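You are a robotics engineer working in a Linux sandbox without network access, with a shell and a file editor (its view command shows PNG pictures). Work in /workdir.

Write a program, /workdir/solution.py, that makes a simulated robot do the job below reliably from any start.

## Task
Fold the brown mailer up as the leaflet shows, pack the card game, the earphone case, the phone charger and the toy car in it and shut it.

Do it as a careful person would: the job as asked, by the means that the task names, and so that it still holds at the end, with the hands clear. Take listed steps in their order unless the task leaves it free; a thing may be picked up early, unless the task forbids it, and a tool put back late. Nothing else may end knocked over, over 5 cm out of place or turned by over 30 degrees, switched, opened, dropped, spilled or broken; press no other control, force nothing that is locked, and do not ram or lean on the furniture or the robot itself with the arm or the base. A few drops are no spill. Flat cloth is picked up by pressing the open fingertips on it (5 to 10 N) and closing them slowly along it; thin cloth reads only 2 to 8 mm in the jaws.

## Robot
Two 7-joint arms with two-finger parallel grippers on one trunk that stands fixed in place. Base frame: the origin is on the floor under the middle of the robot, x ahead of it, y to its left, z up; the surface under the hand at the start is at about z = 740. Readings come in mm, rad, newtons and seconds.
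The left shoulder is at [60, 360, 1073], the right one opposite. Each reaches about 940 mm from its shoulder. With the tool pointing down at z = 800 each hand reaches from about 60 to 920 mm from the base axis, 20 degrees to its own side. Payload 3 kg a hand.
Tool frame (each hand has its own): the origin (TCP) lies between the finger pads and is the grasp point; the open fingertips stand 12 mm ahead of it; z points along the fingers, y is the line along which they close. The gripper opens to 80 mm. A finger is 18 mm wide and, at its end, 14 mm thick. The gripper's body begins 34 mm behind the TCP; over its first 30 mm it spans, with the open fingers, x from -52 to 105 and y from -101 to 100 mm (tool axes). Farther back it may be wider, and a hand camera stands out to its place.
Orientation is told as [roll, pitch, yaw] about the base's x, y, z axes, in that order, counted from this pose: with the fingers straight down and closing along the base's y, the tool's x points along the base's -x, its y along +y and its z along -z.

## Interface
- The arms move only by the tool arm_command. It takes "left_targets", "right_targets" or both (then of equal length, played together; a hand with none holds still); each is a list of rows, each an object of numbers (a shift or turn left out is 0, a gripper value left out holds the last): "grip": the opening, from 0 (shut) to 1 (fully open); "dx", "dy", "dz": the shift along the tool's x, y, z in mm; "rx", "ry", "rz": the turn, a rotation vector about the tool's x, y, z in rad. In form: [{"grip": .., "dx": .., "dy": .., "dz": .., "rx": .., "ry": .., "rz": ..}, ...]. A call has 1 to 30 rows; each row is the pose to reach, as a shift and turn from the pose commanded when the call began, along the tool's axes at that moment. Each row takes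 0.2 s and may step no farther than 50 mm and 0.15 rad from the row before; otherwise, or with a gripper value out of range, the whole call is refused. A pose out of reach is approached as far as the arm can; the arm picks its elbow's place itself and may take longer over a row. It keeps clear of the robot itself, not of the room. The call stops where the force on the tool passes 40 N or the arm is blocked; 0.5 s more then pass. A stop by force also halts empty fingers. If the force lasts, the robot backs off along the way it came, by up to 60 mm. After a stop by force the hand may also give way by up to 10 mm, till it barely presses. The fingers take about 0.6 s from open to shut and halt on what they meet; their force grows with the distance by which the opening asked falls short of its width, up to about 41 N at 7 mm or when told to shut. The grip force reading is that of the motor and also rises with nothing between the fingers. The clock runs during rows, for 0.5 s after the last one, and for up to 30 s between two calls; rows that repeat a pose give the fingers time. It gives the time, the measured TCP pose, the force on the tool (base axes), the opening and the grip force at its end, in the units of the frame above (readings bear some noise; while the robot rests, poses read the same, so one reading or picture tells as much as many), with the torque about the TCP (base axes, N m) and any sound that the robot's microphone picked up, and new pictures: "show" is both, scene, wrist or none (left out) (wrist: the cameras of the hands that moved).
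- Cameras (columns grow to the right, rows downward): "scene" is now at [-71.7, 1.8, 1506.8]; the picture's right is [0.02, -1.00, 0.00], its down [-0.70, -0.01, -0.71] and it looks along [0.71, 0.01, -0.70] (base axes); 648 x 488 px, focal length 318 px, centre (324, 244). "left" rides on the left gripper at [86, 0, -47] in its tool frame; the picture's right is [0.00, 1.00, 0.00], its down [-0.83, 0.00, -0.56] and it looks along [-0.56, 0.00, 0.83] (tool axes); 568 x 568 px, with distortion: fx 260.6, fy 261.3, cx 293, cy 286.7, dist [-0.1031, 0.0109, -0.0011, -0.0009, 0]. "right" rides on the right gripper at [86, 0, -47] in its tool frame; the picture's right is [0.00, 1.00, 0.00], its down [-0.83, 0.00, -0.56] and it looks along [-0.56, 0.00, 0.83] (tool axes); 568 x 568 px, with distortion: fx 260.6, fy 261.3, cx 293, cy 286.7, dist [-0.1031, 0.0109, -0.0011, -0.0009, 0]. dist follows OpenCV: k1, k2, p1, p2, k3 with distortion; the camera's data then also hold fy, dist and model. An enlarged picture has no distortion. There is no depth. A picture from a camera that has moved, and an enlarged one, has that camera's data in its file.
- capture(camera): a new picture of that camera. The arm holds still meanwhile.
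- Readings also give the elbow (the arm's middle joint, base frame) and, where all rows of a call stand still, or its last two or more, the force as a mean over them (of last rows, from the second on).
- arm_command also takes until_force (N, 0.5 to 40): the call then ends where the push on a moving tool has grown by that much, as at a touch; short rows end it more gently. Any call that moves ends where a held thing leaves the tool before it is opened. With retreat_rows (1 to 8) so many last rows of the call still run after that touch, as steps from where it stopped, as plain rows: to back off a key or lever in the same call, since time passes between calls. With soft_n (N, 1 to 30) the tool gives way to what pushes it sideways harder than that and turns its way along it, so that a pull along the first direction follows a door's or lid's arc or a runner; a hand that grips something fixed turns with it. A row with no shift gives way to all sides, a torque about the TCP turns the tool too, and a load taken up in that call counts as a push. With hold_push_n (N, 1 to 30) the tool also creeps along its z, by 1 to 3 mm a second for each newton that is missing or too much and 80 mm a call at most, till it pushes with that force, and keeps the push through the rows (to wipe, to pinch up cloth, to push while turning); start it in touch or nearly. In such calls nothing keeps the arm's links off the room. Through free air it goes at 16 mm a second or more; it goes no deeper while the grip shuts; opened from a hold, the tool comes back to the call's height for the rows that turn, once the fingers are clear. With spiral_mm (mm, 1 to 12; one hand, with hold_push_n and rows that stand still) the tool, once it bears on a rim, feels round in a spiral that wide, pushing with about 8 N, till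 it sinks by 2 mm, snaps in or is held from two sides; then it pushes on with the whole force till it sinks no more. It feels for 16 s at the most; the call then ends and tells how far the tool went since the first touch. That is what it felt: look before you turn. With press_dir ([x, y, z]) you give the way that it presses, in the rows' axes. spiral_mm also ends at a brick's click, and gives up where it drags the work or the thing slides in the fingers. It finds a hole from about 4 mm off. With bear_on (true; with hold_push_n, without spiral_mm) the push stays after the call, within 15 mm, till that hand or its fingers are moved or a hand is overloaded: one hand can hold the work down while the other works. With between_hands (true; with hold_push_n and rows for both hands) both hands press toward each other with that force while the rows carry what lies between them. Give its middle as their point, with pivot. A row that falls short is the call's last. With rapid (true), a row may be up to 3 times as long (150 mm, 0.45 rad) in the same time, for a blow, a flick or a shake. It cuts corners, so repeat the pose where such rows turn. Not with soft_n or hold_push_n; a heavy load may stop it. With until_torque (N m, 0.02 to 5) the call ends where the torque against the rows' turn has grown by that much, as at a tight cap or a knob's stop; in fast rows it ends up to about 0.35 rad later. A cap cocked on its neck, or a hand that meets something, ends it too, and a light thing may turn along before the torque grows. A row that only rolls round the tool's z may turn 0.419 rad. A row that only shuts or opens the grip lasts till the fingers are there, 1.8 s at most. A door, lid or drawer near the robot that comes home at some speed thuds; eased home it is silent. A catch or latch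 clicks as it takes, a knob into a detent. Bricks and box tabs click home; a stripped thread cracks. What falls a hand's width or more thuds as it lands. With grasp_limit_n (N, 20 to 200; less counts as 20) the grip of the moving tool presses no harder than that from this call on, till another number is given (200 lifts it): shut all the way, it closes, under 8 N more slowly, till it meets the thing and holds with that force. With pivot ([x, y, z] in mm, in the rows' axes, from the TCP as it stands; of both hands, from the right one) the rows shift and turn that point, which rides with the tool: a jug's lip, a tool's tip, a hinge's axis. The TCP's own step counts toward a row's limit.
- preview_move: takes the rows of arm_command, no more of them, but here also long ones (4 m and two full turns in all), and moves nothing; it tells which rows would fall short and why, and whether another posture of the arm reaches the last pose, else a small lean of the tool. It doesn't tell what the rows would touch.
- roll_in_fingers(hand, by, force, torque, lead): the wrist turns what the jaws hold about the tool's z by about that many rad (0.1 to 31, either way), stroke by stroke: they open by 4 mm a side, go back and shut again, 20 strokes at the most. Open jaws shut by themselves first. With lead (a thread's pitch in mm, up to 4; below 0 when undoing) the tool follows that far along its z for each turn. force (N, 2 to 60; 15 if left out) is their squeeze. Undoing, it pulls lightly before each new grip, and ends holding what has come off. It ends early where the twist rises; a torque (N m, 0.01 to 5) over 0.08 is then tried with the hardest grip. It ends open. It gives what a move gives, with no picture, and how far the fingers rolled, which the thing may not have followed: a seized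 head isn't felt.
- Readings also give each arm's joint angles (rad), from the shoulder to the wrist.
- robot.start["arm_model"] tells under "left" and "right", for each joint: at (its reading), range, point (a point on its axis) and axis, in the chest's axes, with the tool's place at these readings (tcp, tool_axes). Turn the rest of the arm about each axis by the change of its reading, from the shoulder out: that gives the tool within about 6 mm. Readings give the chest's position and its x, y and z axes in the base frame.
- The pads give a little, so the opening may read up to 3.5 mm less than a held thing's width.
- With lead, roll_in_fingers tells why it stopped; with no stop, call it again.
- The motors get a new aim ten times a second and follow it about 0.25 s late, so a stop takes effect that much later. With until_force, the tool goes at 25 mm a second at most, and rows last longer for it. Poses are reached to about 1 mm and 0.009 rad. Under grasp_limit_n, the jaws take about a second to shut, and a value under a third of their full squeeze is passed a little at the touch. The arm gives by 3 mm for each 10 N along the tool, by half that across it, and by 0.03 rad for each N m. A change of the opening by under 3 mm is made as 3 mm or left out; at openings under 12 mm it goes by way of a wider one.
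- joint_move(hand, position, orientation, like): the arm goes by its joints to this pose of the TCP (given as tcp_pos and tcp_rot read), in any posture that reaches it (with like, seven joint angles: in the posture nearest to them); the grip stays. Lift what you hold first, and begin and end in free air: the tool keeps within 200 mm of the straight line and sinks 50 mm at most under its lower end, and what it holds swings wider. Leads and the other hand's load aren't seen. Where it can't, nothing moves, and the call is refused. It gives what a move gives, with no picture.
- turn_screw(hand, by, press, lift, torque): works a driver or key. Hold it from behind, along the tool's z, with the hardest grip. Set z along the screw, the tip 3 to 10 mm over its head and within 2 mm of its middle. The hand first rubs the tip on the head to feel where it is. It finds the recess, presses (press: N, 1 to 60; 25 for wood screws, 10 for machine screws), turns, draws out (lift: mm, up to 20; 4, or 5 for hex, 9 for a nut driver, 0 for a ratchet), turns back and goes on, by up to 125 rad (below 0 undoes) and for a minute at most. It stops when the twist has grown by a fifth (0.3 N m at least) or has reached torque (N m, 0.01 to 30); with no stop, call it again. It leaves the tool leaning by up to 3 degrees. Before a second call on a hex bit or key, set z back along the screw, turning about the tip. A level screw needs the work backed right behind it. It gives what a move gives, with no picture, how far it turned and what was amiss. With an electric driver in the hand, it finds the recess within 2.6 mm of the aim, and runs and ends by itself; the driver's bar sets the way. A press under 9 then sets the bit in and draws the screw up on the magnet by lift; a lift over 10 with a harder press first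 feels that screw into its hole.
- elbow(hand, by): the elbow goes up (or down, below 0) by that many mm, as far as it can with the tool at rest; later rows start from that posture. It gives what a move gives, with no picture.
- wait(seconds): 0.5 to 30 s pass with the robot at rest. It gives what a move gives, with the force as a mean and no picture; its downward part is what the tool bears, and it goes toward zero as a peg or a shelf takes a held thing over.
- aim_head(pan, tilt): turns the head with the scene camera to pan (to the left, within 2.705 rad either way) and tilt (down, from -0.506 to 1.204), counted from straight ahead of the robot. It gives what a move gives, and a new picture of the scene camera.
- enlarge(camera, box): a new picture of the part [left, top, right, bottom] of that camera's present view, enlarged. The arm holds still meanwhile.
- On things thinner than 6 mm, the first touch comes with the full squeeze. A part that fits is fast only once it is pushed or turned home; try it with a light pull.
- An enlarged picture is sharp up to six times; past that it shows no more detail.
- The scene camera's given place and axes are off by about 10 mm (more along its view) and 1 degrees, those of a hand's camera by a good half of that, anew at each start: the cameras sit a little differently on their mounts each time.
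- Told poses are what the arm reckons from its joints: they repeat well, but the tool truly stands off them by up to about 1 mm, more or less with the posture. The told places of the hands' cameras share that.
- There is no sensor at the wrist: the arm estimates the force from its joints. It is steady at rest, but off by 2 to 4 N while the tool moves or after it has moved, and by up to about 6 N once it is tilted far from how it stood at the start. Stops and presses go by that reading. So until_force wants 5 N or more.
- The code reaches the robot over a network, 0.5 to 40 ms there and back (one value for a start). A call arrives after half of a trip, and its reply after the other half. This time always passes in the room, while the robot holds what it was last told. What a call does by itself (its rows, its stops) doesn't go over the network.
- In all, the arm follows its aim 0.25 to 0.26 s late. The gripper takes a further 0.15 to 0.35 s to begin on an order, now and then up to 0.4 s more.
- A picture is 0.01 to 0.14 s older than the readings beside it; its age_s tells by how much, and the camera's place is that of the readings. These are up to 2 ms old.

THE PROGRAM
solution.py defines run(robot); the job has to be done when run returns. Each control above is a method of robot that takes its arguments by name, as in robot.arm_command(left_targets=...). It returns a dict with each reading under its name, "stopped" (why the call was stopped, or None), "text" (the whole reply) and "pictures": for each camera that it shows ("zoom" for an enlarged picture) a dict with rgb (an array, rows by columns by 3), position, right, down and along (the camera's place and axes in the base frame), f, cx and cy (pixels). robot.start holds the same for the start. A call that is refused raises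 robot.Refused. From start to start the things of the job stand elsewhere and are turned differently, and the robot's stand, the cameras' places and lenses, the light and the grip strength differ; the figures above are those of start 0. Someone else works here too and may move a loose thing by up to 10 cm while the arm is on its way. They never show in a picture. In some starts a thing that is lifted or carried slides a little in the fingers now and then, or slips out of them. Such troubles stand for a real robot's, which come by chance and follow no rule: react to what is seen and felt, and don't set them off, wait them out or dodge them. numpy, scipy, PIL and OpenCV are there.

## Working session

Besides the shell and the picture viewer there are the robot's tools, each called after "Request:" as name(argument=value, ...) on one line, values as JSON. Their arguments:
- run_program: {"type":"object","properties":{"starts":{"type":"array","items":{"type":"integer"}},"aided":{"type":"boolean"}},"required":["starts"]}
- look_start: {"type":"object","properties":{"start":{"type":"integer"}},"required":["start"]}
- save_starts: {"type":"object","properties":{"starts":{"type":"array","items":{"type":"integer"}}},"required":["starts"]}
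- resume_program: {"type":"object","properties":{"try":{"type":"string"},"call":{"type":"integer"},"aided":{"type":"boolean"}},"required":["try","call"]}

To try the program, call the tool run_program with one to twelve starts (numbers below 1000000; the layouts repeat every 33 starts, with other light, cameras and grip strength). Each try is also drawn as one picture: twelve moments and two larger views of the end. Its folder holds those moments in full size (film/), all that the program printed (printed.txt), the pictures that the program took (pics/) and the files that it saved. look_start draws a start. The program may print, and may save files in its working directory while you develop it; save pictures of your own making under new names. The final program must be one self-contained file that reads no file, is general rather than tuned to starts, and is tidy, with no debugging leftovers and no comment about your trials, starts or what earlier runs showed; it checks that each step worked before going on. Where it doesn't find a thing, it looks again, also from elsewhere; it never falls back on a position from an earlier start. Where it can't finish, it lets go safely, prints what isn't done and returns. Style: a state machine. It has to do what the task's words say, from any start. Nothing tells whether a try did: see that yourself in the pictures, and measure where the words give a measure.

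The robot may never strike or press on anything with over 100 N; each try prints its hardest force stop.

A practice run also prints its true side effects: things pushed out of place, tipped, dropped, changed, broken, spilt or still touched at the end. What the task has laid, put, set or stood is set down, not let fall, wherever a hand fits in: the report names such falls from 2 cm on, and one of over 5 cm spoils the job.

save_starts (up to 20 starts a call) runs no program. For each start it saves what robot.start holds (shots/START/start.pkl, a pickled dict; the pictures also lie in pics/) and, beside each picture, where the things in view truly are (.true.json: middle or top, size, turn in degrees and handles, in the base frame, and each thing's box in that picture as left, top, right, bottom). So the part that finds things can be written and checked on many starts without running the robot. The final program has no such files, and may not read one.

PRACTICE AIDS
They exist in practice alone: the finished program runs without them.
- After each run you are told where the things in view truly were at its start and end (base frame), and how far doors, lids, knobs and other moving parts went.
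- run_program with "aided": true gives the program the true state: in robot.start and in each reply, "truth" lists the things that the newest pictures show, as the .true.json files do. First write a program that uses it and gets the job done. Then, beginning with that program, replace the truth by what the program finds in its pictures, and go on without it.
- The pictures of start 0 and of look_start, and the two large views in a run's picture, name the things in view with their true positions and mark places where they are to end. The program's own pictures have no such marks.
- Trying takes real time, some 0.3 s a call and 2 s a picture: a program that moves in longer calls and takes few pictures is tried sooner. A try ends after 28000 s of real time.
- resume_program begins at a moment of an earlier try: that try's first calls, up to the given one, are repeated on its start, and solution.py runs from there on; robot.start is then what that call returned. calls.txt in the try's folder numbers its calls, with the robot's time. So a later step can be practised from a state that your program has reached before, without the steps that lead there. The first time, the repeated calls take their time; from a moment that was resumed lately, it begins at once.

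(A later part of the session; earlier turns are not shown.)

View /workdir/runs/002_start0/film.png

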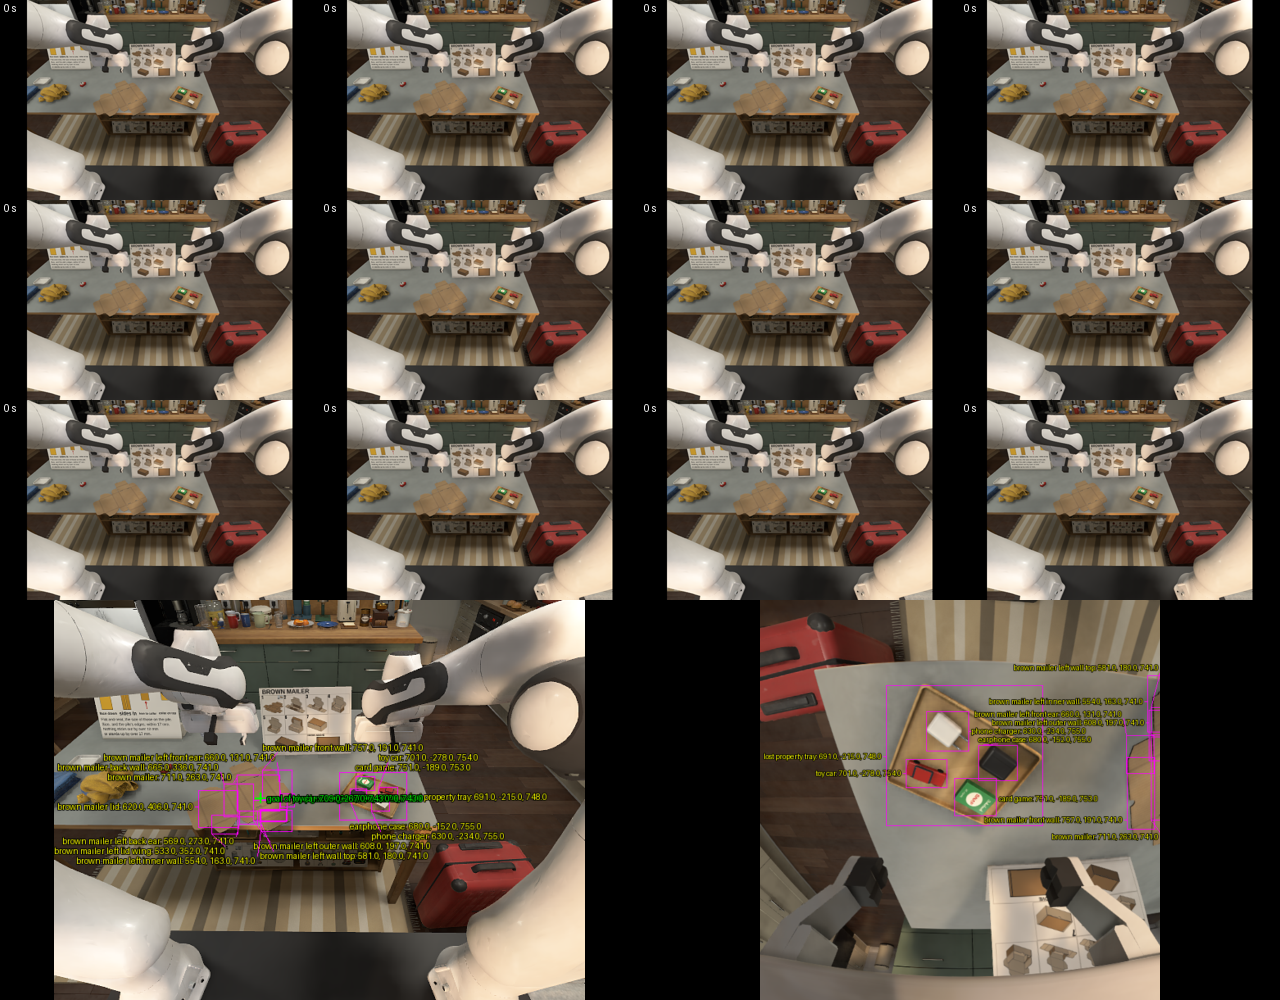

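View /workdir/runs/002_start0/pics/001_zoom.png

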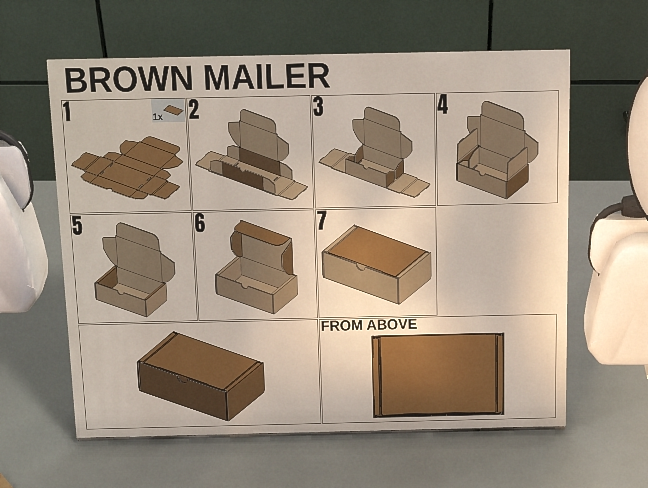

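View /workdir/runs/002_start0/pics/007_zoom.png

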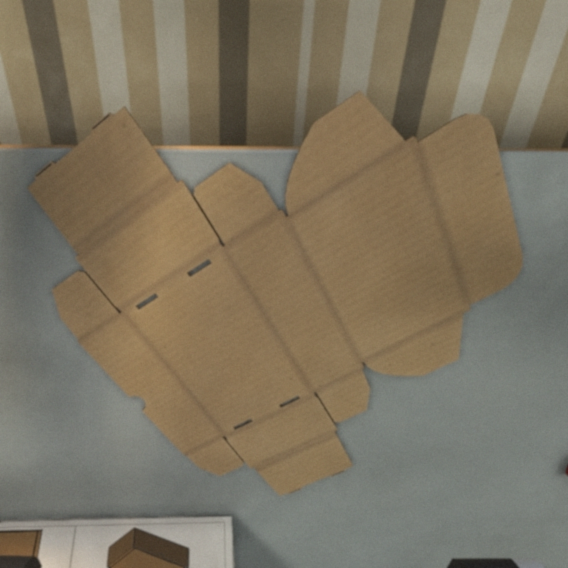

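```bash
cd /workdir && python3 -c "
from PIL import Image
ims=[Image.open(f'runs/002_start0/pics/00{i}_zoom.png') for i in (2,3,4,5)]
print([i.size for i in ims])
W=Image.new('RGB',(1296,976))
for k,i in enumerate(ims): W.paste(i,((k%2)*648,(k//2)*488))
W.save('pics/leaf.png')
"
python3 - <<'EOF'
import pickle,glob
for s in range(20):
    d=pickle.load(open(f'/workdir/shots/{s}/start.pkl','rb'))
    import json
    th={}
    for c in ('scene','left','right'):
        for t in json.load(open(f'/workdir/shots/{s}/pics/000_{c}.true.json'))['things']:
            th[t['name']]=t
    print(s, d['left_tcp_pos'], d['right_tcp_pos'], d['chest position'], d['head pan, tilt'])
    for n,t in th.items():
        if 'size' in t: print('   ',n,t.get('centre',t.get('top')),t['size'],t['yaw'],t.get('foot_top_z'))
    print('   ',[n.replace('brown mailer ','') for n in th if 'size' not in th[n]])
EOF
```

```text
[(648, 488), (648, 488), (648, 488), (648, 488)]
0 [582.5, 272.5, 1072.3] [635.9, -208.0, 1007.5] [-0.1, -0.2, 1073.0] [0.019, 0.78]
    brown mailer [711.0, 263.0, 741.0] [186.0, 113.0, 3.0] 32.0 [740.0, 743.0]
    card game [751.0, -189.0, 753.0] [45.0, 68.0, 17.0] -34.0 [745.0, 762.0]
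    brown mailer inside [709.0, 267.0, 743.0] [142.0, 86.0] 32.0 None
    earphone case [680.0, -152.0, 755.0] [58.0, 44.0, 20.0] 57.0 [745.0, 765.0]
    phone charger [630.0, -234.0, 755.0] [64.0, 36.0, 20.0] 51.0 [745.0, 765.0]
    toy car [701.0, -278.0, 754.0] [70.0, 30.0, 19.0] 67.0 [745.0, 764.0]
    lost property tray [691.0, -215.0, 748.0] [180.0, 225.0, 16.0] -29.0 [740.0, 756.0]
    ['left back ear', 'left outer wall', 'left wall top', 'left lid wing', 'back wall', 'left inner wall', 'lid', 'left front ear', 'front wall']
1 [518.8, 191.1, 1078.6] [561.4, -280.7, 1034.4] [-0.1, 0.0, 1073.3] [0.024, 0.826]
    brown mailer [601.0, 210.0, 741.0] [186.0, 113.0, 3.0] -100.0 [740.0, 743.0]
    card game [588.0, -143.0, 753.0] [45.0, 68.0, 17.0] 113.0 [745.0, 762.0]
    brown mailer inside [605.0, 210.0, 743.0] [142.0, 86.0] -100.0 None
    earphone case [627.0, -212.0, 755.0] [58.0, 44.0, 20.0] -156.0 [745.0, 765.0]
    phone charger [714.0, -170.0, 755.0] [64.0, 36.0, 20.0] -162.0 [745.0, 765.0]
    toy car [678.0, -95.0, 754.0] [70.0, 30.0, 19.0] -146.0 [745.0, 764.0]
    lost property tray [653.0, -154.0, 748.0] [180.0, 225.0, 16.0] 118.0 [740.0, 756.0]
    ['front wall', 'right front ear', 'right outer wall', 'right wall top', 'left front ear', 'back wall', 'right inner wall', 'left outer wall', 'right back ear']
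2 [584.6, 194.0, 1062.5] [438.1, -300.8, 1063.0] [0.2, 0.1, 1073.0] [-0.082, 0.817]
    brown mailer [654.0, 127.0, 741.0] [186.0, 113.0, 3.0] -40.0 [740.0, 743.0]
    card game [646.0, -159.0, 753.0] [45.0, 68.0, 17.0] 40.0 [745.0, 762.0]
    brown mailer inside [657.0, 130.0, 743.0] [142.0, 86.0] -40.0 None
    earphone case [591.0, -218.0, 755.0] [58.0, 44.0, 20.0] 131.0 [745.0, 765.0]
    phone charger [657.0, -288.0, 755.0] [64.0, 36.0, 20.0] 125.0 [745.0, 765.0]
    toy car [718.0, -231.0, 754.0] [70.0, 30.0, 19.0] 141.0 [745.0, 764.0]
    ['left outer wall', 'left wall top', 'left back ear', 'left inner wall', 'left front ear', 'back wall', 'front wall', 'left lid wing', 'lid', 'right outer wall']
3 [603.3, 115.3, 1058.2] [514.5, -393.1, 1035.2] [0.1, 0.0, 1073.0] [-0.087, 0.846]
    brown mailer [608.0, 56.0, 741.0] [186.0, 113.0, 3.0] 3.0 [740.0, 743.0]
    card game [704.0, -373.0, 753.0] [45.0, 68.0, 17.0] -151.0 [745.0, 762.0]
    brown mailer inside [608.0, 60.0, 743.0] [142.0, 86.0] 3.0 None
    earphone case [769.0, -326.0, 755.0] [58.0, 44.0, 20.0] -60.0 [745.0, 765.0]
    phone charger [717.0, -245.0, 755.0] [64.0, 36.0, 20.0] -66.0 [745.0, 765.0]
    toy car [646.0, -288.0, 754.0] [70.0, 30.0, 19.0] -50.0 [745.0, 764.0]
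    ['back wall', 'lid', 'left back ear', 'right back ear', 'left outer wall', 'right outer wall', 'front wall', 'left lid wing', 'right lid wing', 'left wall top']
4 [471.7, 228.2, 1049.2] [514.5, -278.8, 1054.1] [-0.1, 0.1, 1072.9] [0.063, 0.778]
    brown mailer [656.0, 186.0, 741.0] [186.0, 113.0, 3.0] 12.0 [740.0, 743.0]
    card game [642.0, -177.0, 753.0] [45.0, 68.0, 17.0] 131.0 [745.0, 762.0]
    brown mailer inside [655.0, 190.0, 743.0] [142.0, 86.0] 12.0 None
    earphone case [701.0, -231.0, 755.0] [58.0, 44.0, 20.0] -138.0 [745.0, 765.0]
    phone charger [770.0, -164.0, 755.0] [64.0, 36.0, 20.0] -144.0 [745.0, 765.0]
    toy car [713.0, -103.0, 754.0] [70.0, 30.0, 19.0] -128.0 [745.0, 764.0]
    lost property tray [707.0, -167.0, 748.0] [180.0, 225.0, 16.0] 136.0 [740.0, 756.0]
    ['left back ear', 'left inner wall', 'left wall top', 'left outer wall', 'left lid wing', 'back wall', 'left front ear', 'lid', 'front wall']
5 [508.3, 298.2, 1071.4] [619.1, -280.2, 986.4] [0.1, 0.3, 1072.9] [0.094, 0.831]
    brown mailer [606.0, 231.0, 741.0] [186.0, 113.0, 3.0] -96.0 [740.0, 743.0]
    card game [690.0, -148.0, 753.0] [45.0, 68.0, 17.0] -98.0 [745.0, 762.0]
    brown mailer inside [610.0, 231.0, 743.0] [142.0, 86.0] -96.0 None
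    earphone case [691.0, -68.0, 755.0] [58.0, 44.0, 20.0] -7.0 [745.0, 765.0]
    phone charger [595.0, -61.0, 755.0] [64.0, 36.0, 20.0] -13.0 [745.0, 765.0]
    toy car [588.0, -144.0, 754.0] [70.0, 30.0, 19.0] 3.0 [745.0, 764.0]
    lost property tray [639.0, -106.0, 748.0] [180.0, 225.0, 16.0] -93.0 [740.0, 756.0]
    ['front wall', 'left front ear', 'left outer wall', 'left wall top', 'left inner wall', 'right front ear', 'left back ear', 'back wall', 'right outer wall']
6 [605.9, 144.5, 1043.2] [536.4, -424.9, 1065.6] [0.0, 0.0, 1072.9] [-0.091, 0.791]
    brown mailer [687.0, 45.0, 741.0] [186.0, 113.0, 3.0] 35.0 [740.0, 743.0]
    card game [777.0, -242.0, 753.0] [45.0, 68.0, 17.0] -46.0 [745.0, 762.0]
    brown mailer inside [685.0, 48.0, 743.0] [142.0, 86.0] 35.0 None
    earphone case [715.0, -190.0, 755.0] [58.0, 44.0, 20.0] 45.0 [745.0, 765.0]
    phone charger [649.0, -260.0, 755.0] [64.0, 36.0, 20.0] 39.0 [745.0, 765.0]
    toy car [709.0, -318.0, 754.0] [70.0, 30.0, 19.0] 55.0 [745.0, 764.0]
    ['lid', 'back wall', 'left lid wing', 'left back ear', 'right lid wing', 'tuck flap', 'right back ear', 'left outer wall', 'right outer wall', 'left wall top']
7 [497.5, 295.8, 976.8] [643.5, -161.9, 1032.9] [-0.0, -0.1, 1073.0] [0.44, 0.833]
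    brown mailer [697.0, 344.0, 741.0] [186.0, 113.0, 3.0] -26.0 [740.0, 743.0]
    card game [753.0, 79.0, 753.0] [45.0, 68.0, 17.0] 71.0 [745.0, 762.0]
    brown mailer inside [698.0, 347.0, 743.0] [142.0, 86.0] -26.0 None
    earphone case [735.0, 1.0, 755.0] [58.0, 44.0, 20.0] 162.0 [745.0, 765.0]
    phone charger [827.0, -27.0, 755.0] [64.0, 36.0, 20.0] 156.0 [745.0, 765.0]
    toy car [852.0, 53.0, 754.0] [70.0, 30.0, 19.0] 172.0 [745.0, 764.0]
    lost property tray [793.0, 27.0, 748.0] [180.0, 225.0, 16.0] 76.0 [740.0, 756.0]
    ['left front ear', 'left wall top', 'left inner wall', 'left outer wall', 'front wall', 'left back ear', 'back wall', 'right front ear', 'left lid wing']
8 [564.1, 252.4, 1019.3] [547.5, -216.7, 974.8] [0.2, 0.0, 1073.0] [0.094, 0.824]
    brown mailer [651.0, 183.0, 741.0] [186.0, 113.0, 3.0] 38.0 [740.0, 743.0]
    card game [668.0, -205.0, 753.0] [45.0, 68.0, 17.0] -136.0 [745.0, 762.0]
    brown mailer inside [648.0, 186.0, 743.0] [142.0, 86.0] 38.0 None
    earphone case [719.0, -143.0, 755.0] [58.0, 44.0, 20.0] -45.0 [745.0, 765.0]
    phone charger [649.0, -77.0, 755.0] [64.0, 36.0, 20.0] -51.0 [745.0, 765.0]
    toy car [591.0, -137.0, 754.0] [70.0, 30.0, 19.0] -35.0 [745.0, 764.0]
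    lost property tray [655.0, -140.0, 748.0] [180.0, 225.0, 16.0] -131.0 [740.0, 756.0]
    ['back wall', 'lid', 'left back ear', 'left lid wing', 'right back ear', 'right lid wing', 'tuck flap', 'left outer wall', 'left wall top']
9 [532.7, 317.5, 1082.8] [496.1, -199.8, 991.2] [-0.0, 0.1, 1072.9] [0.133, 0.798]
    brown mailer [640.0, 240.0, 741.0] [186.0, 113.0, 3.0] -19.0 [740.0, 743.0]
    card game [703.0, -47.0, 753.0] [45.0, 68.0, 17.0] 76.0 [745.0, 762.0]
    brown mailer inside [641.0, 243.0, 743.0] [142.0, 86.0] -19.0 None
    earphone case [691.0, -126.0, 755.0] [58.0, 44.0, 20.0] 167.0 [745.0, 765.0]
    phone charger [786.0, -146.0, 755.0] [64.0, 36.0, 20.0] 161.0 [745.0, 765.0]
    toy car [803.0, -64.0, 754.0] [70.0, 30.0, 19.0] 177.0 [745.0, 764.0]
    lost property tray [747.0, -95.0, 748.0] [180.0, 225.0, 16.0] 81.0 [740.0, 756.0]
    ['left outer wall', 'left back ear', 'left wall top', 'left inner wall', 'left front ear', 'left lid wing', 'back wall', 'front wall', 'lid']
10 [532.7, 287.3, 1050.4] [593.6, -155.7, 1008.4] [-0.0, -0.2, 1073.0] [0.192, 0.806]
    brown mailer [678.0, 263.0, 741.0] [186.0, 113.0, 3.0] 11.0 [740.0, 743.0]
    card game [612.0, -33.0, 753.0] [45.0, 68.0, 17.0] 150.0 [745.0, 762.0]
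    brown mailer inside [677.0, 267.0, 743.0] [142.0, 86.0] 11.0 None
    earphone case [686.0, -65.0, 755.0] [58.0, 44.0, 20.0] -119.0 [745.0, 765.0]
    phone charger [729.0, 20.0, 755.0] [64.0, 36.0, 20.0] -125.0 [745.0, 765.0]
    toy car [655.0, 59.0, 754.0] [70.0, 30.0, 19.0] -109.0 [745.0, 764.0]
    lost property tray [671.0, -3.0, 748.0] [180.0, 225.0, 16.0] 155.0 [740.0, 756.0]
    ['left back ear', 'left outer wall', 'left wall top', 'left inner wall', 'left lid wing', 'left front ear', 'back wall', 'lid', 'front wall']
11 [546.8, 136.5, 1031.4] [508.1, -232.2, 1043.5] [0.0, 0.1, 1073.0] [0.059, 0.817]
    brown mailer [615.0, 218.0, 741.0] [186.0, 113.0, 3.0] -11.0 [740.0, 743.0]
    card game [726.0, -168.0, 753.0] [45.0, 68.0, 17.0] 37.0 [745.0, 762.0]
    brown mailer inside [616.0, 222.0, 743.0] [142.0, 86.0] -11.0 None
    earphone case [668.0, -222.0, 755.0] [58.0, 44.0, 20.0] 128.0 [745.0, 765.0]
    phone charger [729.0, -296.0, 755.0] [64.0, 36.0, 20.0] 122.0 [745.0, 765.0]
    toy car [794.0, -244.0, 754.0] [70.0, 30.0, 19.0] 138.0 [745.0, 764.0]
    ['front wall', 'left front ear', 'left outer wall', 'left wall top', 'left inner wall', 'right front ear', 'back wall', 'left back ear', 'right outer wall', 'right wall top']
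12 [562.9, 227.0, 989.4] [484.9, -200.2, 1021.8] [0.0, -0.1, 1073.0] [0.133, 0.846]
    brown mailer [547.0, 221.0, 741.0] [186.0, 113.0, 3.0] -98.0 [740.0, 743.0]
    card game [591.0, -89.0, 753.0] [45.0, 68.0, 17.0] 93.0 [745.0, 762.0]
    brown mailer inside [551.0, 220.0, 743.0] [142.0, 86.0] -98.0 None
    earphone case [604.0, -168.0, 755.0] [58.0, 44.0, 20.0] -176.0 [745.0, 765.0]
    phone charger [699.0, -158.0, 755.0] [64.0, 36.0, 20.0] 178.0 [745.0, 765.0]
    toy car [692.0, -75.0, 754.0] [70.0, 30.0, 19.0] -166.0 [745.0, 764.0]
    ['back wall', 'front wall', 'left outer wall', 'left back ear', 'right outer wall', 'right back ear', 'left front ear', 'left wall top', 'lid', 'right front ear']
13 [550.8, 241.5, 1006.9] [631.3, -199.1, 1037.1] [0.1, 0.0, 1072.9] [0.079, 0.82]
    brown mailer [619.0, 233.0, 741.0] [186.0, 113.0, 3.0] -99.0 [740.0, 743.0]
    card game [562.0, -136.0, 753.0] [45.0, 68.0, 17.0] 129.0 [745.0, 762.0]
    brown mailer inside [623.0, 232.0, 743.0] [142.0, 86.0] -99.0 None
    earphone case [619.0, -193.0, 755.0] [58.0, 44.0, 20.0] -140.0 [745.0, 765.0]
    phone charger [690.0, -128.0, 755.0] [64.0, 36.0, 20.0] -146.0 [745.0, 765.0]
    toy car [635.0, -66.0, 754.0] [70.0, 30.0, 19.0] -130.0 [745.0, 764.0]
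    lost property tray [627.0, -129.0, 748.0] [180.0, 225.0, 16.0] 134.0 [740.0, 756.0]
    ['front wall', 'right front ear', 'left front ear', 'right outer wall', 'left outer wall', 'back wall', 'right wall top', 'left wall top', 'right back ear']
14 [635.6, 235.5, 1043.3] [620.6, -248.7, 990.9] [0.1, -0.1, 1073.1] [-0.03, 0.866]
    brown mailer [544.0, 226.0, 741.0] [186.0, 113.0, 3.0] -76.0 [740.0, 743.0]
    card game [674.0, -169.0, 753.0] [45.0, 68.0, 17.0] -42.0 [745.0, 762.0]
    brown mailer inside [548.0, 227.0, 743.0] [142.0, 86.0] -76.0 None
    earphone case [609.0, -123.0, 755.0] [58.0, 44.0, 20.0] 49.0 [745.0, 765.0]
    phone charger [548.0, -198.0, 755.0] [64.0, 36.0, 20.0] 43.0 [745.0, 765.0]
    toy car [613.0, -251.0, 754.0] [70.0, 30.0, 19.0] 59.0 [745.0, 764.0]
    lost property tray [611.0, -187.0, 748.0] [180.0, 225.0, 16.0] -37.0 [740.0, 756.0]
    ['back wall', 'lid', 'right back ear', 'right lid wing', 'left back ear', 'left lid wing', 'right outer wall', 'tuck flap', 'left outer wall']
15 [648.5, 233.4, 1051.5] [524.8, -238.1, 1021.2] [0.2, 0.2, 1072.9] [0.054, 0.848]
    brown mailer [569.0, 243.0, 741.0] [186.0, 113.0, 3.0] -57.0 [740.0, 743.0]
    card game [640.0, -118.0, 753.0] [45.0, 68.0, 17.0] -10.0 [745.0, 762.0]
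    brown mailer inside [572.0, 245.0, 743.0] [142.0, 86.0] -57.0 None
    earphone case [561.0, -114.0, 755.0] [58.0, 44.0, 20.0] 81.0 [745.0, 765.0]
    phone charger [549.0, -209.0, 755.0] [64.0, 36.0, 20.0] 75.0 [745.0, 765.0]
    toy car [632.0, -220.0, 754.0] [70.0, 30.0, 19.0] 91.0 [745.0, 764.0]
    lost property tray [596.0, -167.0, 748.0] [180.0, 225.0, 16.0] -5.0 [740.0, 756.0]
    ['back wall', 'right back ear', 'right outer wall', 'lid', 'right wall top', 'right lid wing', 'right inner wall', 'front wall', 'right front ear']
16 [462.3, 392.2, 1021.6] [483.8, -37.3, 1014.5] [-0.0, 0.2, 1073.1] [0.26, 0.817]
    brown mailer [562.0, 345.0, 741.0] [186.0, 113.0, 3.0] -93.0 [740.0, 743.0]
    card game [669.0, 58.0, 753.0] [45.0, 68.0, 17.0] 14.0 [745.0, 762.0]
    brown mailer inside [566.0, 345.0, 743.0] [142.0, 86.0] -93.0 None
    earphone case [594.0, 30.0, 755.0] [58.0, 44.0, 20.0] 105.0 [745.0, 765.0]
    phone charger [621.0, -62.0, 755.0] [64.0, 36.0, 20.0] 99.0 [745.0, 765.0]
    toy car [701.0, -39.0, 754.0] [70.0, 30.0, 19.0] 115.0 [745.0, 764.0]
    lost property tray [648.0, -4.0, 748.0] [180.0, 225.0, 16.0] 19.0 [740.0, 756.0]
    ['front wall', 'left front ear', 'left outer wall', 'left wall top', 'right front ear', 'left inner wall', 'back wall', 'right outer wall', 'right inner wall']
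17 [529.4, 205.2, 1054.7] [494.6, -176.7, 1044.3] [-0.0, 0.0, 1073.2] [0.012, 0.806]
    brown mailer [599.0, 222.0, 741.0] [186.0, 113.0, 3.0] -44.0 [740.0, 743.0]
    card game [701.0, -237.0, 753.0] [45.0, 68.0, 17.0] -176.0 [745.0, 762.0]
    brown mailer inside [601.0, 225.0, 743.0] [142.0, 86.0] -44.0 None
    earphone case [780.0, -222.0, 755.0] [58.0, 44.0, 20.0] -85.0 [745.0, 765.0]
    phone charger [767.0, -126.0, 755.0] [64.0, 36.0, 20.0] -91.0 [745.0, 765.0]
    toy car [684.0, -136.0, 754.0] [70.0, 30.0, 19.0] -75.0 [745.0, 764.0]
    ['front wall', 'left front ear', 'left outer wall', 'left wall top', 'back wall', 'right front ear', 'left inner wall', 'left back ear', 'right outer wall', 'right wall top']
18 [540.2, 254.8, 1039.1] [518.7, -243.7, 1070.2] [-0.1, -0.0, 1073.0] [0.045, 0.782]
    brown mailer [639.0, 239.0, 741.0] [186.0, 113.0, 3.0] -70.0 [740.0, 743.0]
    card game [708.0, -209.0, 753.0] [45.0, 68.0, 17.0] -150.0 [745.0, 762.0]
    brown mailer inside [643.0, 241.0, 743.0] [142.0, 86.0] -70.0 None
    earphone case [772.0, -162.0, 755.0] [58.0, 44.0, 20.0] -59.0 [745.0, 765.0]
    phone charger [720.0, -81.0, 755.0] [64.0, 36.0, 20.0] -65.0 [745.0, 765.0]
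    toy car [649.0, -125.0, 754.0] [70.0, 30.0, 19.0] -49.0 [745.0, 764.0]
    ['front wall', 'left front ear', 'left outer wall', 'left wall top', 'left inner wall', 'right front ear', 'back wall', 'left back ear', 'right outer wall', 'right wall top']
19 [615.3, 140.6, 1051.8] [456.5, -245.9, 1032.9] [-0.0, -0.1, 1073.1] [0.059, 0.857]
    brown mailer [589.0, 134.0, 741.0] [186.0, 113.0, 3.0] 39.0 [740.0, 743.0]
    card game [652.0, -182.0, 753.0] [45.0, 68.0, 17.0] -15.0 [745.0, 762.0]
    brown mailer inside [586.0, 137.0, 743.0] [142.0, 86.0] 39.0 None
    earphone case [572.0, -171.0, 755.0] [58.0, 44.0, 20.0] 76.0 [745.0, 765.0]
    phone charger [553.0, -265.0, 755.0] [64.0, 36.0, 20.0] 70.0 [745.0, 765.0]
    toy car [635.0, -283.0, 754.0] [70.0, 30.0, 19.0] 86.0 [745.0, 764.0]
    lost property tray [604.0, -227.0, 748.0] [180.0, 225.0, 16.0] -10.0 [740.0, 756.0]
    ['front wall', 'right outer wall', 'back wall', 'right front ear', 'right wall top', 'right back ear', 'left outer wall', 'left front ear', 'right inner wall']
```

View /workdir/pics/leaf.png

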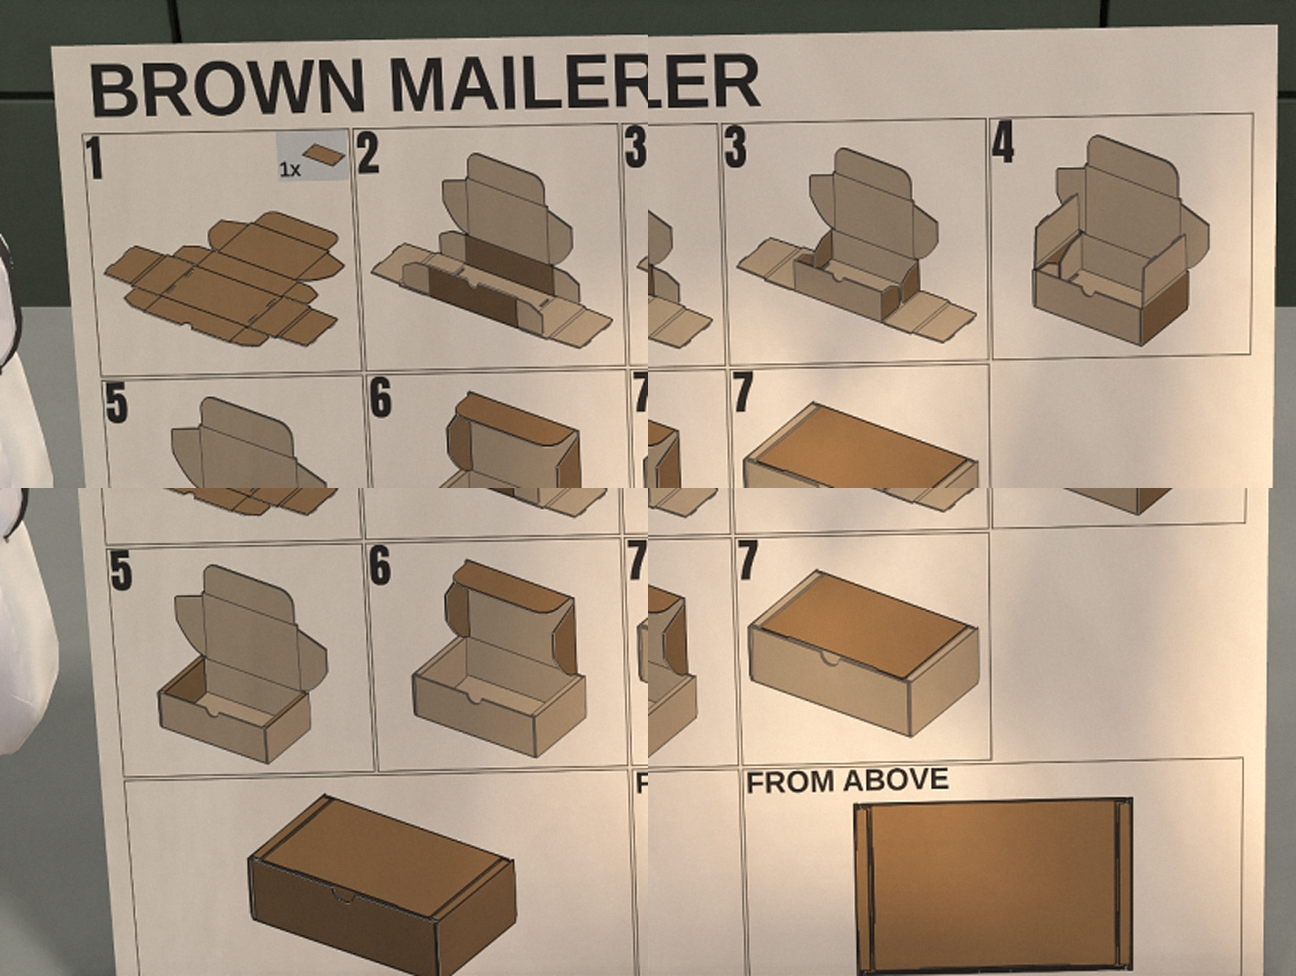

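```bash
cd /workdir && python3 -c "
from PIL import Image
W=Image.new('RGB',(1600,1000))
for s in range(20):
    i=Image.open(f'shots/{s}/pics/000_scene.png').crop((84,70,564,310)).resize((400,200))
    W.paste(i,((s%4)*400,(s//4)*200))
W.save('pics/mont.png')
"
```

```text
(no output)
```

View /workdir/pics/mont.png

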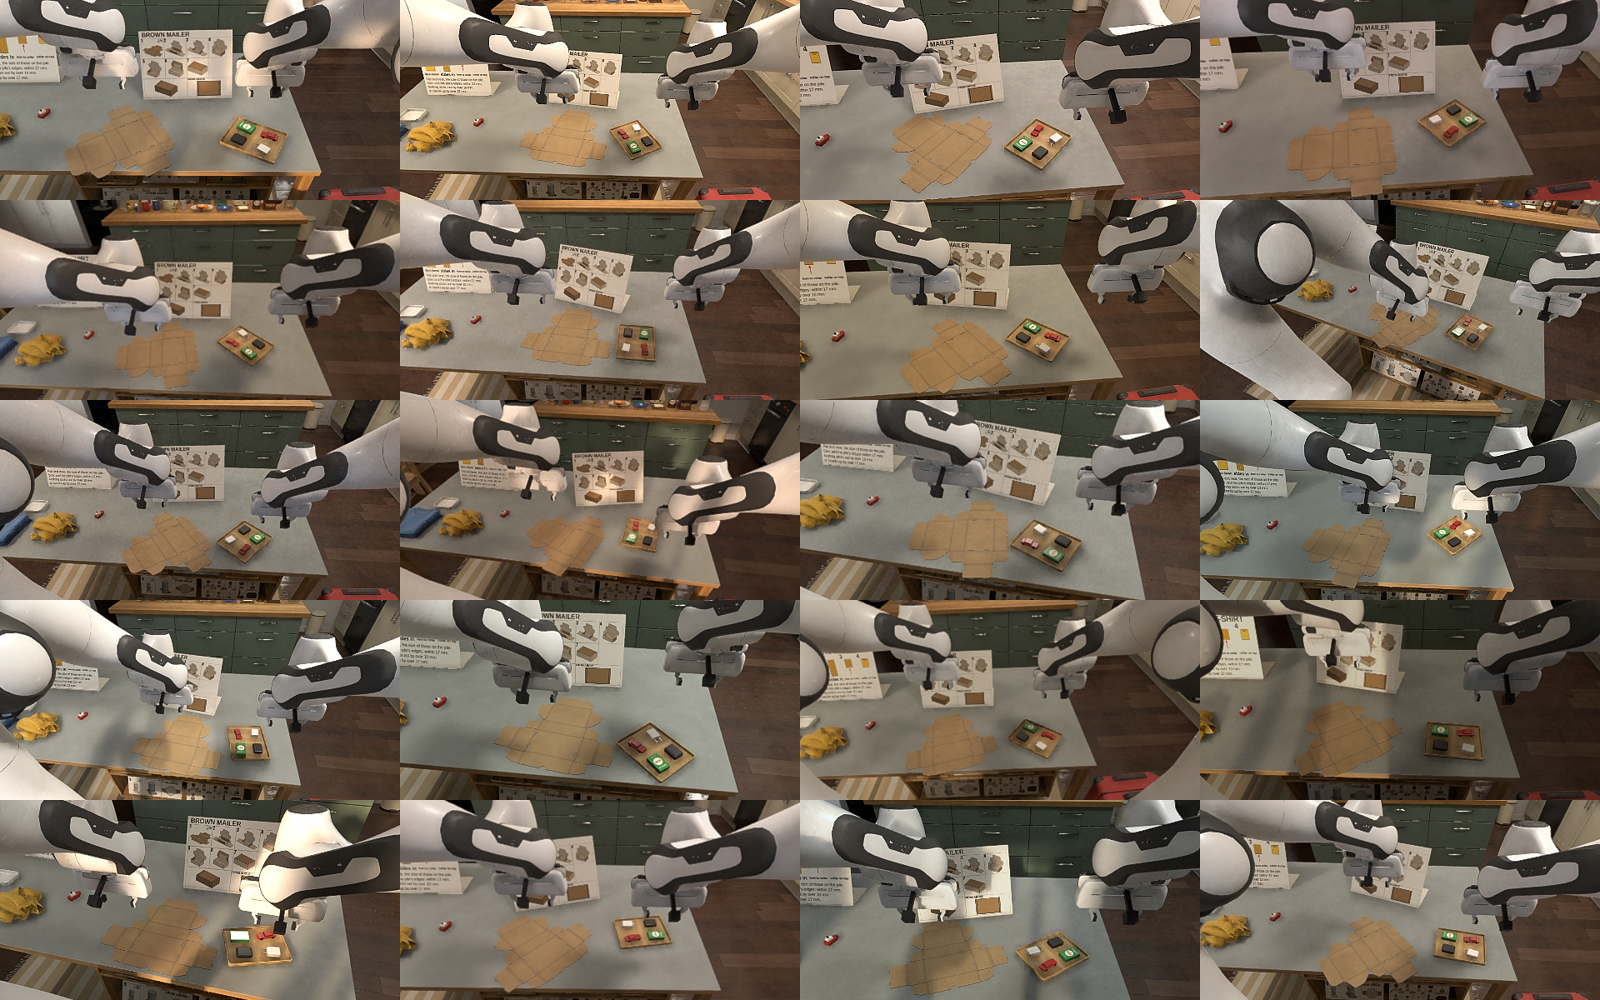

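```bash
cd /workdir && cat > geo.py <<'EOF'
import json,numpy as np,collections,pickle
acc=collections.defaultdict(lambda: collections.defaultdict(list))
for s in range(20):
    th={}
    for c in ('scene','left','right'):
        for t in json.load(open(f'/workdir/shots/{s}/pics/000_{c}.true.json'))['things']:
            th[t['name']]=t
    m=th['brown mailer']; a=np.radians(m['yaw']); R=np.array([[np.cos(a),-np.sin(a),0],[np.sin(a),np.cos(a),0],[0,0,1]])
    c=np.array(m['centre']); c[2]=740
    for n,t in th.items():
        if 'pivot' in t:
            acc[n]['centre'].append(R.T@(np.array(t['centre'])-c))
            acc[n]['pivot'].append(R.T@(np.array(t['pivot'])-c))
            acc[n]['axis'].append(R.T@np.array(t['axis']))
            acc[n]['so'].append(t['shut_open'])
            if 'handles' in t: acc[n]['h'].append(R.T@(np.array(t['handles'][0])-c))
np.set_printoptions(precision=1,suppress=True)
for n in sorted(acc):
    print(n[13:],len(acc[n]['centre']),{k:np.round(np.mean(v,0),1).tolist() for k,v in acc[n].items()})
d=pickle.load(open('shots/0/start.pkl','rb')); print(d.keys()); print({k:(v if k!='rgb' else v.shape) for k,v in d['pictures']['left'].items()})
EOF
python3 geo.py; pip list 2>/dev/null | head -50; which gcc g++ cc
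```

```text
back wall 20 {'centre': [-0.1, 85.7, 1.0], 'pivot': [-0.1, 56.4, 1.0], 'axis': [1.0, 0.0, 0.0], 'so': [90.0, 0.0]}
front wall 17 {'centre': [-0.0, -85.4, 1.0], 'pivot': [0.0, -56.5, 1.0], 'axis': [-1.0, -0.0, 0.0], 'so': [90.0, 0.0]}
left back ear 15 {'centre': [-114.9, 84.0, 1.0], 'pivot': [-90.0, 86.1, 1.0], 'axis': [-0.0, 1.0, 0.0], 'so': [90.0, 0.0], 'h': [-134.5, 80.1, 1.0]}
left front ear 15 {'centre': [-114.8, -84.5, 1.0], 'pivot': [-89.9, -86.4, 1.0], 'axis': [-0.0, 1.0, 0.0], 'so': [90.0, 0.0], 'h': [-134.4, -80.5, 1.0]}
left inner wall 11 {'centre': [-186.7, -0.3, 1.0], 'pivot': [-158.3, -0.3, 1.0], 'axis': [-0.0, 1.0, 0.0], 'so': [90.0, 0.0], 'h': [-207.5, -0.2, 1.0]}
left lid wing 10 {'centre': [-103.1, 170.4, 1.0], 'pivot': [-81.9, 168.0, 1.0], 'axis': [-0.0, 1.0, 0.0], 'so': [90.0, 0.0], 'h': [-122.8, 182.2, 1.0]}
left outer wall 19 {'centre': [-122.6, -0.1, 1.0], 'pivot': [-93.3, -0.1, 1.0], 'axis': [-0.0, 1.0, 0.0], 'so': [90.0, 0.0]}
left wall top 16 {'centre': [-154.9, -0.3, 1.0], 'pivot': [-151.3, -0.3, 1.0], 'axis': [-0.0, 1.0, 0.0], 'so': [90.0, 0.0]}
lid 11 {'centre': [0.0, 169.4, 1.0], 'pivot': [0.1, 114.4, 1.0], 'axis': [1.0, 0.0, 0.0], 'so': [90.0, 0.0]}
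right back ear 9 {'centre': [114.9, 84.1, 1.0], 'pivot': [89.9, 86.3, 1.0], 'axis': [-0.0, -1.0, 0.0], 'so': [90.0, 0.0], 'h': [134.2, 80.0, 1.0]}
right front ear 11 {'centre': [115.0, -84.1, 1.0], 'pivot': [89.9, -86.3, 1.0], 'axis': [0.0, -1.0, 0.0], 'so': [90.0, 0.0], 'h': [134.5, -80.1, 1.0]}
right inner wall 4 {'centre': [186.2, -0.8, 1.0], 'pivot': [157.9, -0.7, 1.0], 'axis': [-0.0, -1.0, 0.0], 'so': [90.0, 0.0], 'h': [207.2, -1.2, 1.0]}
right lid wing 5 {'centre': [103.5, 170.4, 1.0], 'pivot': [82.1, 167.6, 1.0], 'axis': [-0.0, -1.0, 0.0], 'so': [90.0, 0.0], 'h': [123.3, 181.8, 1.0]}
right outer wall 14 {'centre': [122.4, 0.1, 1.0], 'pivot': [93.3, 0.1, 1.0], 'axis': [0.0, -1.0, 0.0], 'so': [90.0, 0.0]}
right wall top 7 {'centre': [154.7, 0.2, 1.0], 'pivot': [151.3, 0.1, 1.0], 'axis': [0.0, -1.0, 0.0], 'so': [90.0, 0.0]}
tuck flap 3 {'centre': [1.0, 249.8, 1.0], 'pivot': [1.2, 224.4, 1.0], 'axis': [1.0, -0.0, 0.0], 'so': [90.0, 0.0], 'h': [1.4, 267.4, 1.0]}
dict_keys(['stopped', 'text', 'time', 'left_tcp_pos', 'left_tcp_rot', 'left_wrist_force', 'left_torque', 'left_finger_gap', 'left_grasp_force', 'left_joint angles', 'left_elbow', 'right_tcp_pos', 'right_tcp_rot', 'right_wrist_force', 'right_torque', 'right_finger_gap', 'right_grasp_force', 'right_joint angles', 'right_elbow', 'chest position', 'chest axes', 'head pan, tilt', 'pictures', 'arm_model'])
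{'position': array([ 496.9,  271.7, 1119.5]), 'right': array([-0.,  1., -0.]), 'down': array([0.8, 0. , 0.6]), 'along': array([ 0.6, -0. , -0.8]), 'f': 260.6, 'cx': 293.0, 'cy': 286.7, 'fy': 261.3, 'dist': array([-0.1,  0. , -0. , -0. ,  0. ]), 'model': 'radial', 'age_s': 0.043, 'rgb': (568, 568, 3)}which: no gcc in (/usr/local/sbin:/usr/local/bin:/usr/sbin:/usr/bin:/sbin:/bin)
which: no g++ in (/usr/local/sbin:/usr/local/bin:/usr/sbin:/usr/bin:/sbin:/bin)
which: no cc in (/usr/local/sbin:/usr/local/bin:/usr/sbin:/usr/bin:/sbin:/bin)
```

```bash
cd /workdir && cat > lib0.py <<'EOF'
import numpy as np, cv2
from scipy.spatial.transform import Rotation as Rot
R0=np.diag([-1.,1,-1])
def rpy2R(r): return Rot.from_euler('xyz',r).as_matrix()@R0
def R2rpy(R): return Rot.from_matrix(R@R0).as_euler('xyz')
def rv(v): return Rot.from_rotvec(v).as_matrix()
def Rz(a): return rv([0,0,a])
def Rx(a): return rv([a,0,0])
def Ry(a): return rv([0,a,0])
EOF
cat > solution.py <<'EOF'
import numpy as np, cv2
from scipy.spatial.transform import Rotation as Rot
R0=np.diag([-1.,1,-1])
def rpy2R(r): return Rot.from_euler('xyz',r).as_matrix()@R0
def R2rpy(R): return Rot.from_matrix(R@R0).as_euler('xyz')
def rv(v): return Rot.from_rotvec(v).as_matrix()
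def Rz(a): return rv([0,0,a])
def Rx(a): return rv([a,0,0])
def Ry(a): return rv([0,a,0])
class B:
    def __init__(s,robot):
        s.r=robot; s.p={h:np.array(robot.start[h+'_tcp_pos']) for h in('left','right')}
        s.R={h:rpy2R(robot.start[h+'_tcp_rot']) for h in('left','right')}
    def go(s,h,p,R,grip=None,**kw):
        p=np.array(p,float)
        d=s.R[h].T@(p-s.p[h]); w=Rot.from_matrix(s.R[h].T@R).as_rotvec()
        n=int(max(np.linalg.norm(d)/40,np.linalg.norm(w)/.13,1))+1
        rows=[]
        for i in range(1,n+1):
            f=i/n
            row=dict(zip(('dx','dy','dz','rx','ry','rz'),map(float,np.r_[d*f,w*f])))
            if grip is not None: row['grip']=grip
            rows.append(row)
        rows+= [rows[-1]]*2
        r=s.r.arm_command(**{h+'_targets':rows},**kw)
        s.p[h]=p; s.R[h]=R
        print(h,p,r[h+'_tcp_pos'],r[h+'_tcp_rot'],r[h+'_joint angles'],r['stopped'])
        return r
def run(robot):
    b=B(robot)
    # top view of blank
    b.go('left',[700,260,1130],Ry(0.597)@R0)
    robot.enlarge(camera='left',box=[100,90,490,480])
    robot.enlarge(camera='left',box=[150,130,350,330])
    robot.enlarge(camera='left',box=[280,130,480,330])
    robot.enlarge(camera='left',box=[150,250,350,450])
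    robot.enlarge(camera='left',box=[280,250,480,450])
    # left camera looks horizontally along -y at right gripper
    b.go('left',[560,330,1000],Rx(-np.pi/2)@Rz(-np.pi/2)@Ry(0.597)@R0)
    for yaw in (0,np.pi/2):
        for g in (1,0.3,0):
            b.go('right',[560,-50,960],Rz(yaw)@R0,grip=g)
            robot.wait(seconds=1)
            robot.enlarge(camera='left',box=[170,150,420,400])
    robot.capture(camera='scene')
    robot.capture(camera='right')
EOF
```

```text
(no output)
```

Request:
run_program(starts=[0])

```text
start 0: the program ran to its end; ended at 29 s after 27 calls; force stops 0; side effects: none; picture: runs/003_start0/film.png
truly, at the start (base frame, mm): brown mailer middle [711.0, 263.0, 741.0], turned 32.0 degrees; card game middle [751.0, -189.0, 753.0], turned -34.0 degrees; brown mailer inside top [709.0, 267.0, 743.0], turned 32.0 degrees; earphone case middle [680.0, -152.0, 755.0], turned 57.0 degrees; phone charger middle [630.0, -234.0, 755.0], turned 51.0 degrees; toy car middle [701.0, -278.0, 754.0], turned 67.0 degrees; lost property tray middle [691.0, -215.0, 748.0], turned -29.0 degrees; brown mailer left back ear middle [569.0, 273.0, 741.0], turned to 0.0 degrees (shut 90.0, open 0.0); brown mailer left outer wall middle [608.0, 197.0, 741.0], turned to -0.0 degrees (shut 90.0, open 0.0); brown mailer left wall top middle [581.0, 180.0, 741.0], turned to 0.0 degrees (shut 90.0, open 0.0); brown mailer left lid wing middle [533.0, 352.0, 741.0], turned to 0.0 degrees (shut 90.0, open 0.0); brown mailer back wall middle [665.0, 336.0, 741.0], turned to -0.0 degrees (shut 90.0, open 0.0); brown mailer left inner wall middle [554.0, 163.0, 741.0], turned to 0.0 degrees (shut 90.0, open 0.0); brown mailer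 lid middle [620.0, 406.0, 741.0], turned to -0.0 degrees (shut 90.0, open 0.0); brown mailer left front ear middle [660.0, 131.0, 741.0], turned to -0.0 degrees (shut 90.0, open 0.0); brown mailer front wall middle [757.0, 191.0, 741.0], turned to 0.0 degrees (shut 90.0, open 0.0)
truly, at the end (base frame, mm): brown mailer middle [711.0, 263.0, 741.0], turned 32.0 degrees; card game middle [751.0, -189.0, 753.0], turned -34.0 degrees; brown mailer inside top [709.0, 267.0, 743.0], turned 32.0 degrees; earphone case middle [680.0, -152.0, 755.0], turned 57.0 degrees; phone charger middle [630.0, -234.0, 755.0], turned 51.0 degrees; toy car middle [701.0, -278.0, 754.0], turned 67.0 degrees; brown mailer left lid wing middle [533.0, 352.0, 741.0], turned to 0.0 degrees (shut 90.0, open 0.0); brown mailer left back ear middle [569.0, 273.0, 741.0], turned to 0.0 degrees (shut 90.0, open 0.0); brown mailer lid middle [620.0, 406.0, 741.0], turned to -0.0 degrees (shut 90.0, open 0.0); brown mailer back wall middle [665.0, 336.0, 741.0], turned to -0.0 degrees (shut 90.0, open 0.0); brown mailer left outer wall middle [608.0, 197.0, 741.0], turned to -0.0 degrees (shut 90.0, open 0.0); brown mailer tuck flap middle [577.0, 474.0, 741.0], turned to -0.0 degrees (shut 90.0, open 0.0); brown mailer left wall top middle [581.0, 180.0, 741.0], turned to 0.0 degrees (shut 90.0, open 0.0); brown mailer left inner wall middle [554.0, 163.0, 741.0], turned to 0.0 degrees (shut 90.0, open 0.0); brown mailer left front ear middle [660.0, 131.0, 741.0], turned to -0.0 degrees (shut 90.0, open 0.0); lost property tray middle [691.0, -215.0, 748.0], turned -29.0 degrees
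truly, parts that move: brown mailer left back ear turns from 90 (shut) to 0 (open) degrees: 0 at the start, 0 to 0 on the way, 0 at the end; brown mailer left outer wall turns from 90 (shut) to 0 (open) degrees: -0 at the start, -0 to -0 on the way, -0 at the end; brown mailer left wall top turns from 90 (shut) to 0 (open) degrees: 0 at the start, 0 to 0 on the way, 0 at the end; brown mailer left lid wing turns from 90 (shut) to 0 (open) degrees: 0 at the start, 0 to 0 on the way, 0 at the end; brown mailer back wall turns from 90 (shut) to 0 (open) degrees: -0 at the start, -0 to -0 on the way, -0 at the end; brown mailer left inner wall turns from 90 (shut) to 0 (open) degrees: 0 at the start, 0 to 0 on the way, 0 at the end; brown mailer lid turns from 90 (shut) to 0 (open) degrees: -0 at the start, -0 to -0 on the way, -0 at the end; brown mailer left front ear turns from 90 (shut) to 0 (open) degrees: -0 at the start, -0 to -0 on the way, -0 at the end
left [ 700.  260. 1130.] [687.9, 261.1, 1124.0] [0.004, 0.536, 0.002] [0.112, 0.874, 0.047, 0.56, 0.049, 2.239, 0.171] None
left [ 560.  330. 1000.] [556.0, 331.3, 987.0] [0.115, -0.974, -1.667] [-0.278, 0.113, 0.037, 2.272, 1.016, 1.269, -2.438] None
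right [560. -50. 960.] [560.1, -49.9, 959.6] [0.0, 0.0, 0.0] [0.374, 0.253, 0.188, 2.044, -0.063, 0.85, 0.597] None
right [560. -50. 960.] [560.2, -50.1, 959.8] [0.0, 0.0, 0.0] [0.374, 0.253, 0.188, 2.044, -0.063, 0.85, 0.597] None
right [560. -50. 960.] [560.2, -50.1, 959.8] [0.0, 0.0, 0.0] [0.374, 0.253, 0.188, 2.044, -0.063, 0.85, 0.597] None
right [560. -50. 960.] [559.8, -50.0, 960.5] [0.0, 0.003, 1.569] [0.204, 0.265, 0.367, 2.042, -0.127, 0.855, -0.927] None
right [560. -50. 960.] [559.8, -50.0, 960.5] [0.0, 0.002, 1.569] [0.204, 0.265, 0.367, 2.042, -0.127, 0.855, -0.925] None
right [560. -50. 960.] [559.8, -50.0, 960.6] [0.0, 0.002, 1.569] [0.204, 0.265, 0.367, 2.042, -0.127, 0.855, -0.925] None
```

```bash
cd /workdir && ls runs/003_start0/pics/*.png | xargs -n1 basename | tr '\n' ' '; cat > mont.py <<'EOF'
import sys
from PIL import Image, ImageDraw
def mont(files,out,cols=3,w=520):
    ims=[Image.open(f).convert('RGB') for f in files]
    h=max(int(i.size[1]*w/i.size[0]) for i in ims)
    rows=(len(ims)+cols-1)//cols
    W=Image.new('RGB',(w*cols,h*rows))
    for k,i in enumerate(ims):
        j=i.resize((w,int(i.size[1]*w/i.size[0])),Image.LANCZOS)
        ImageDraw.Draw(j).text((3,3),files[k].split('/')[-1],fill=(255,255,0))
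        W.paste(j,((k%cols)*w,(k//cols)*h))
    W.save(out)
if __name__=='__main__':
    mont(sys.argv[3:],'/workdir/pics/m.png',int(sys.argv[1]),int(sys.argv[2]))
EOF
python3 mont.py 3 520 $(ls runs/003_start0/pics/*zoom.png | tail -6)
```

```text
000_left.png 000_right.png 000_scene.png 002_zoom.png 003_zoom.png 004_zoom.png 005_zoom.png 006_zoom.png 011_zoom.png 015_zoom.png 018_zoom.png 022_zoom.png 026_zoom.png 029_zoom.png 030_scene.png 031_right.png 
```

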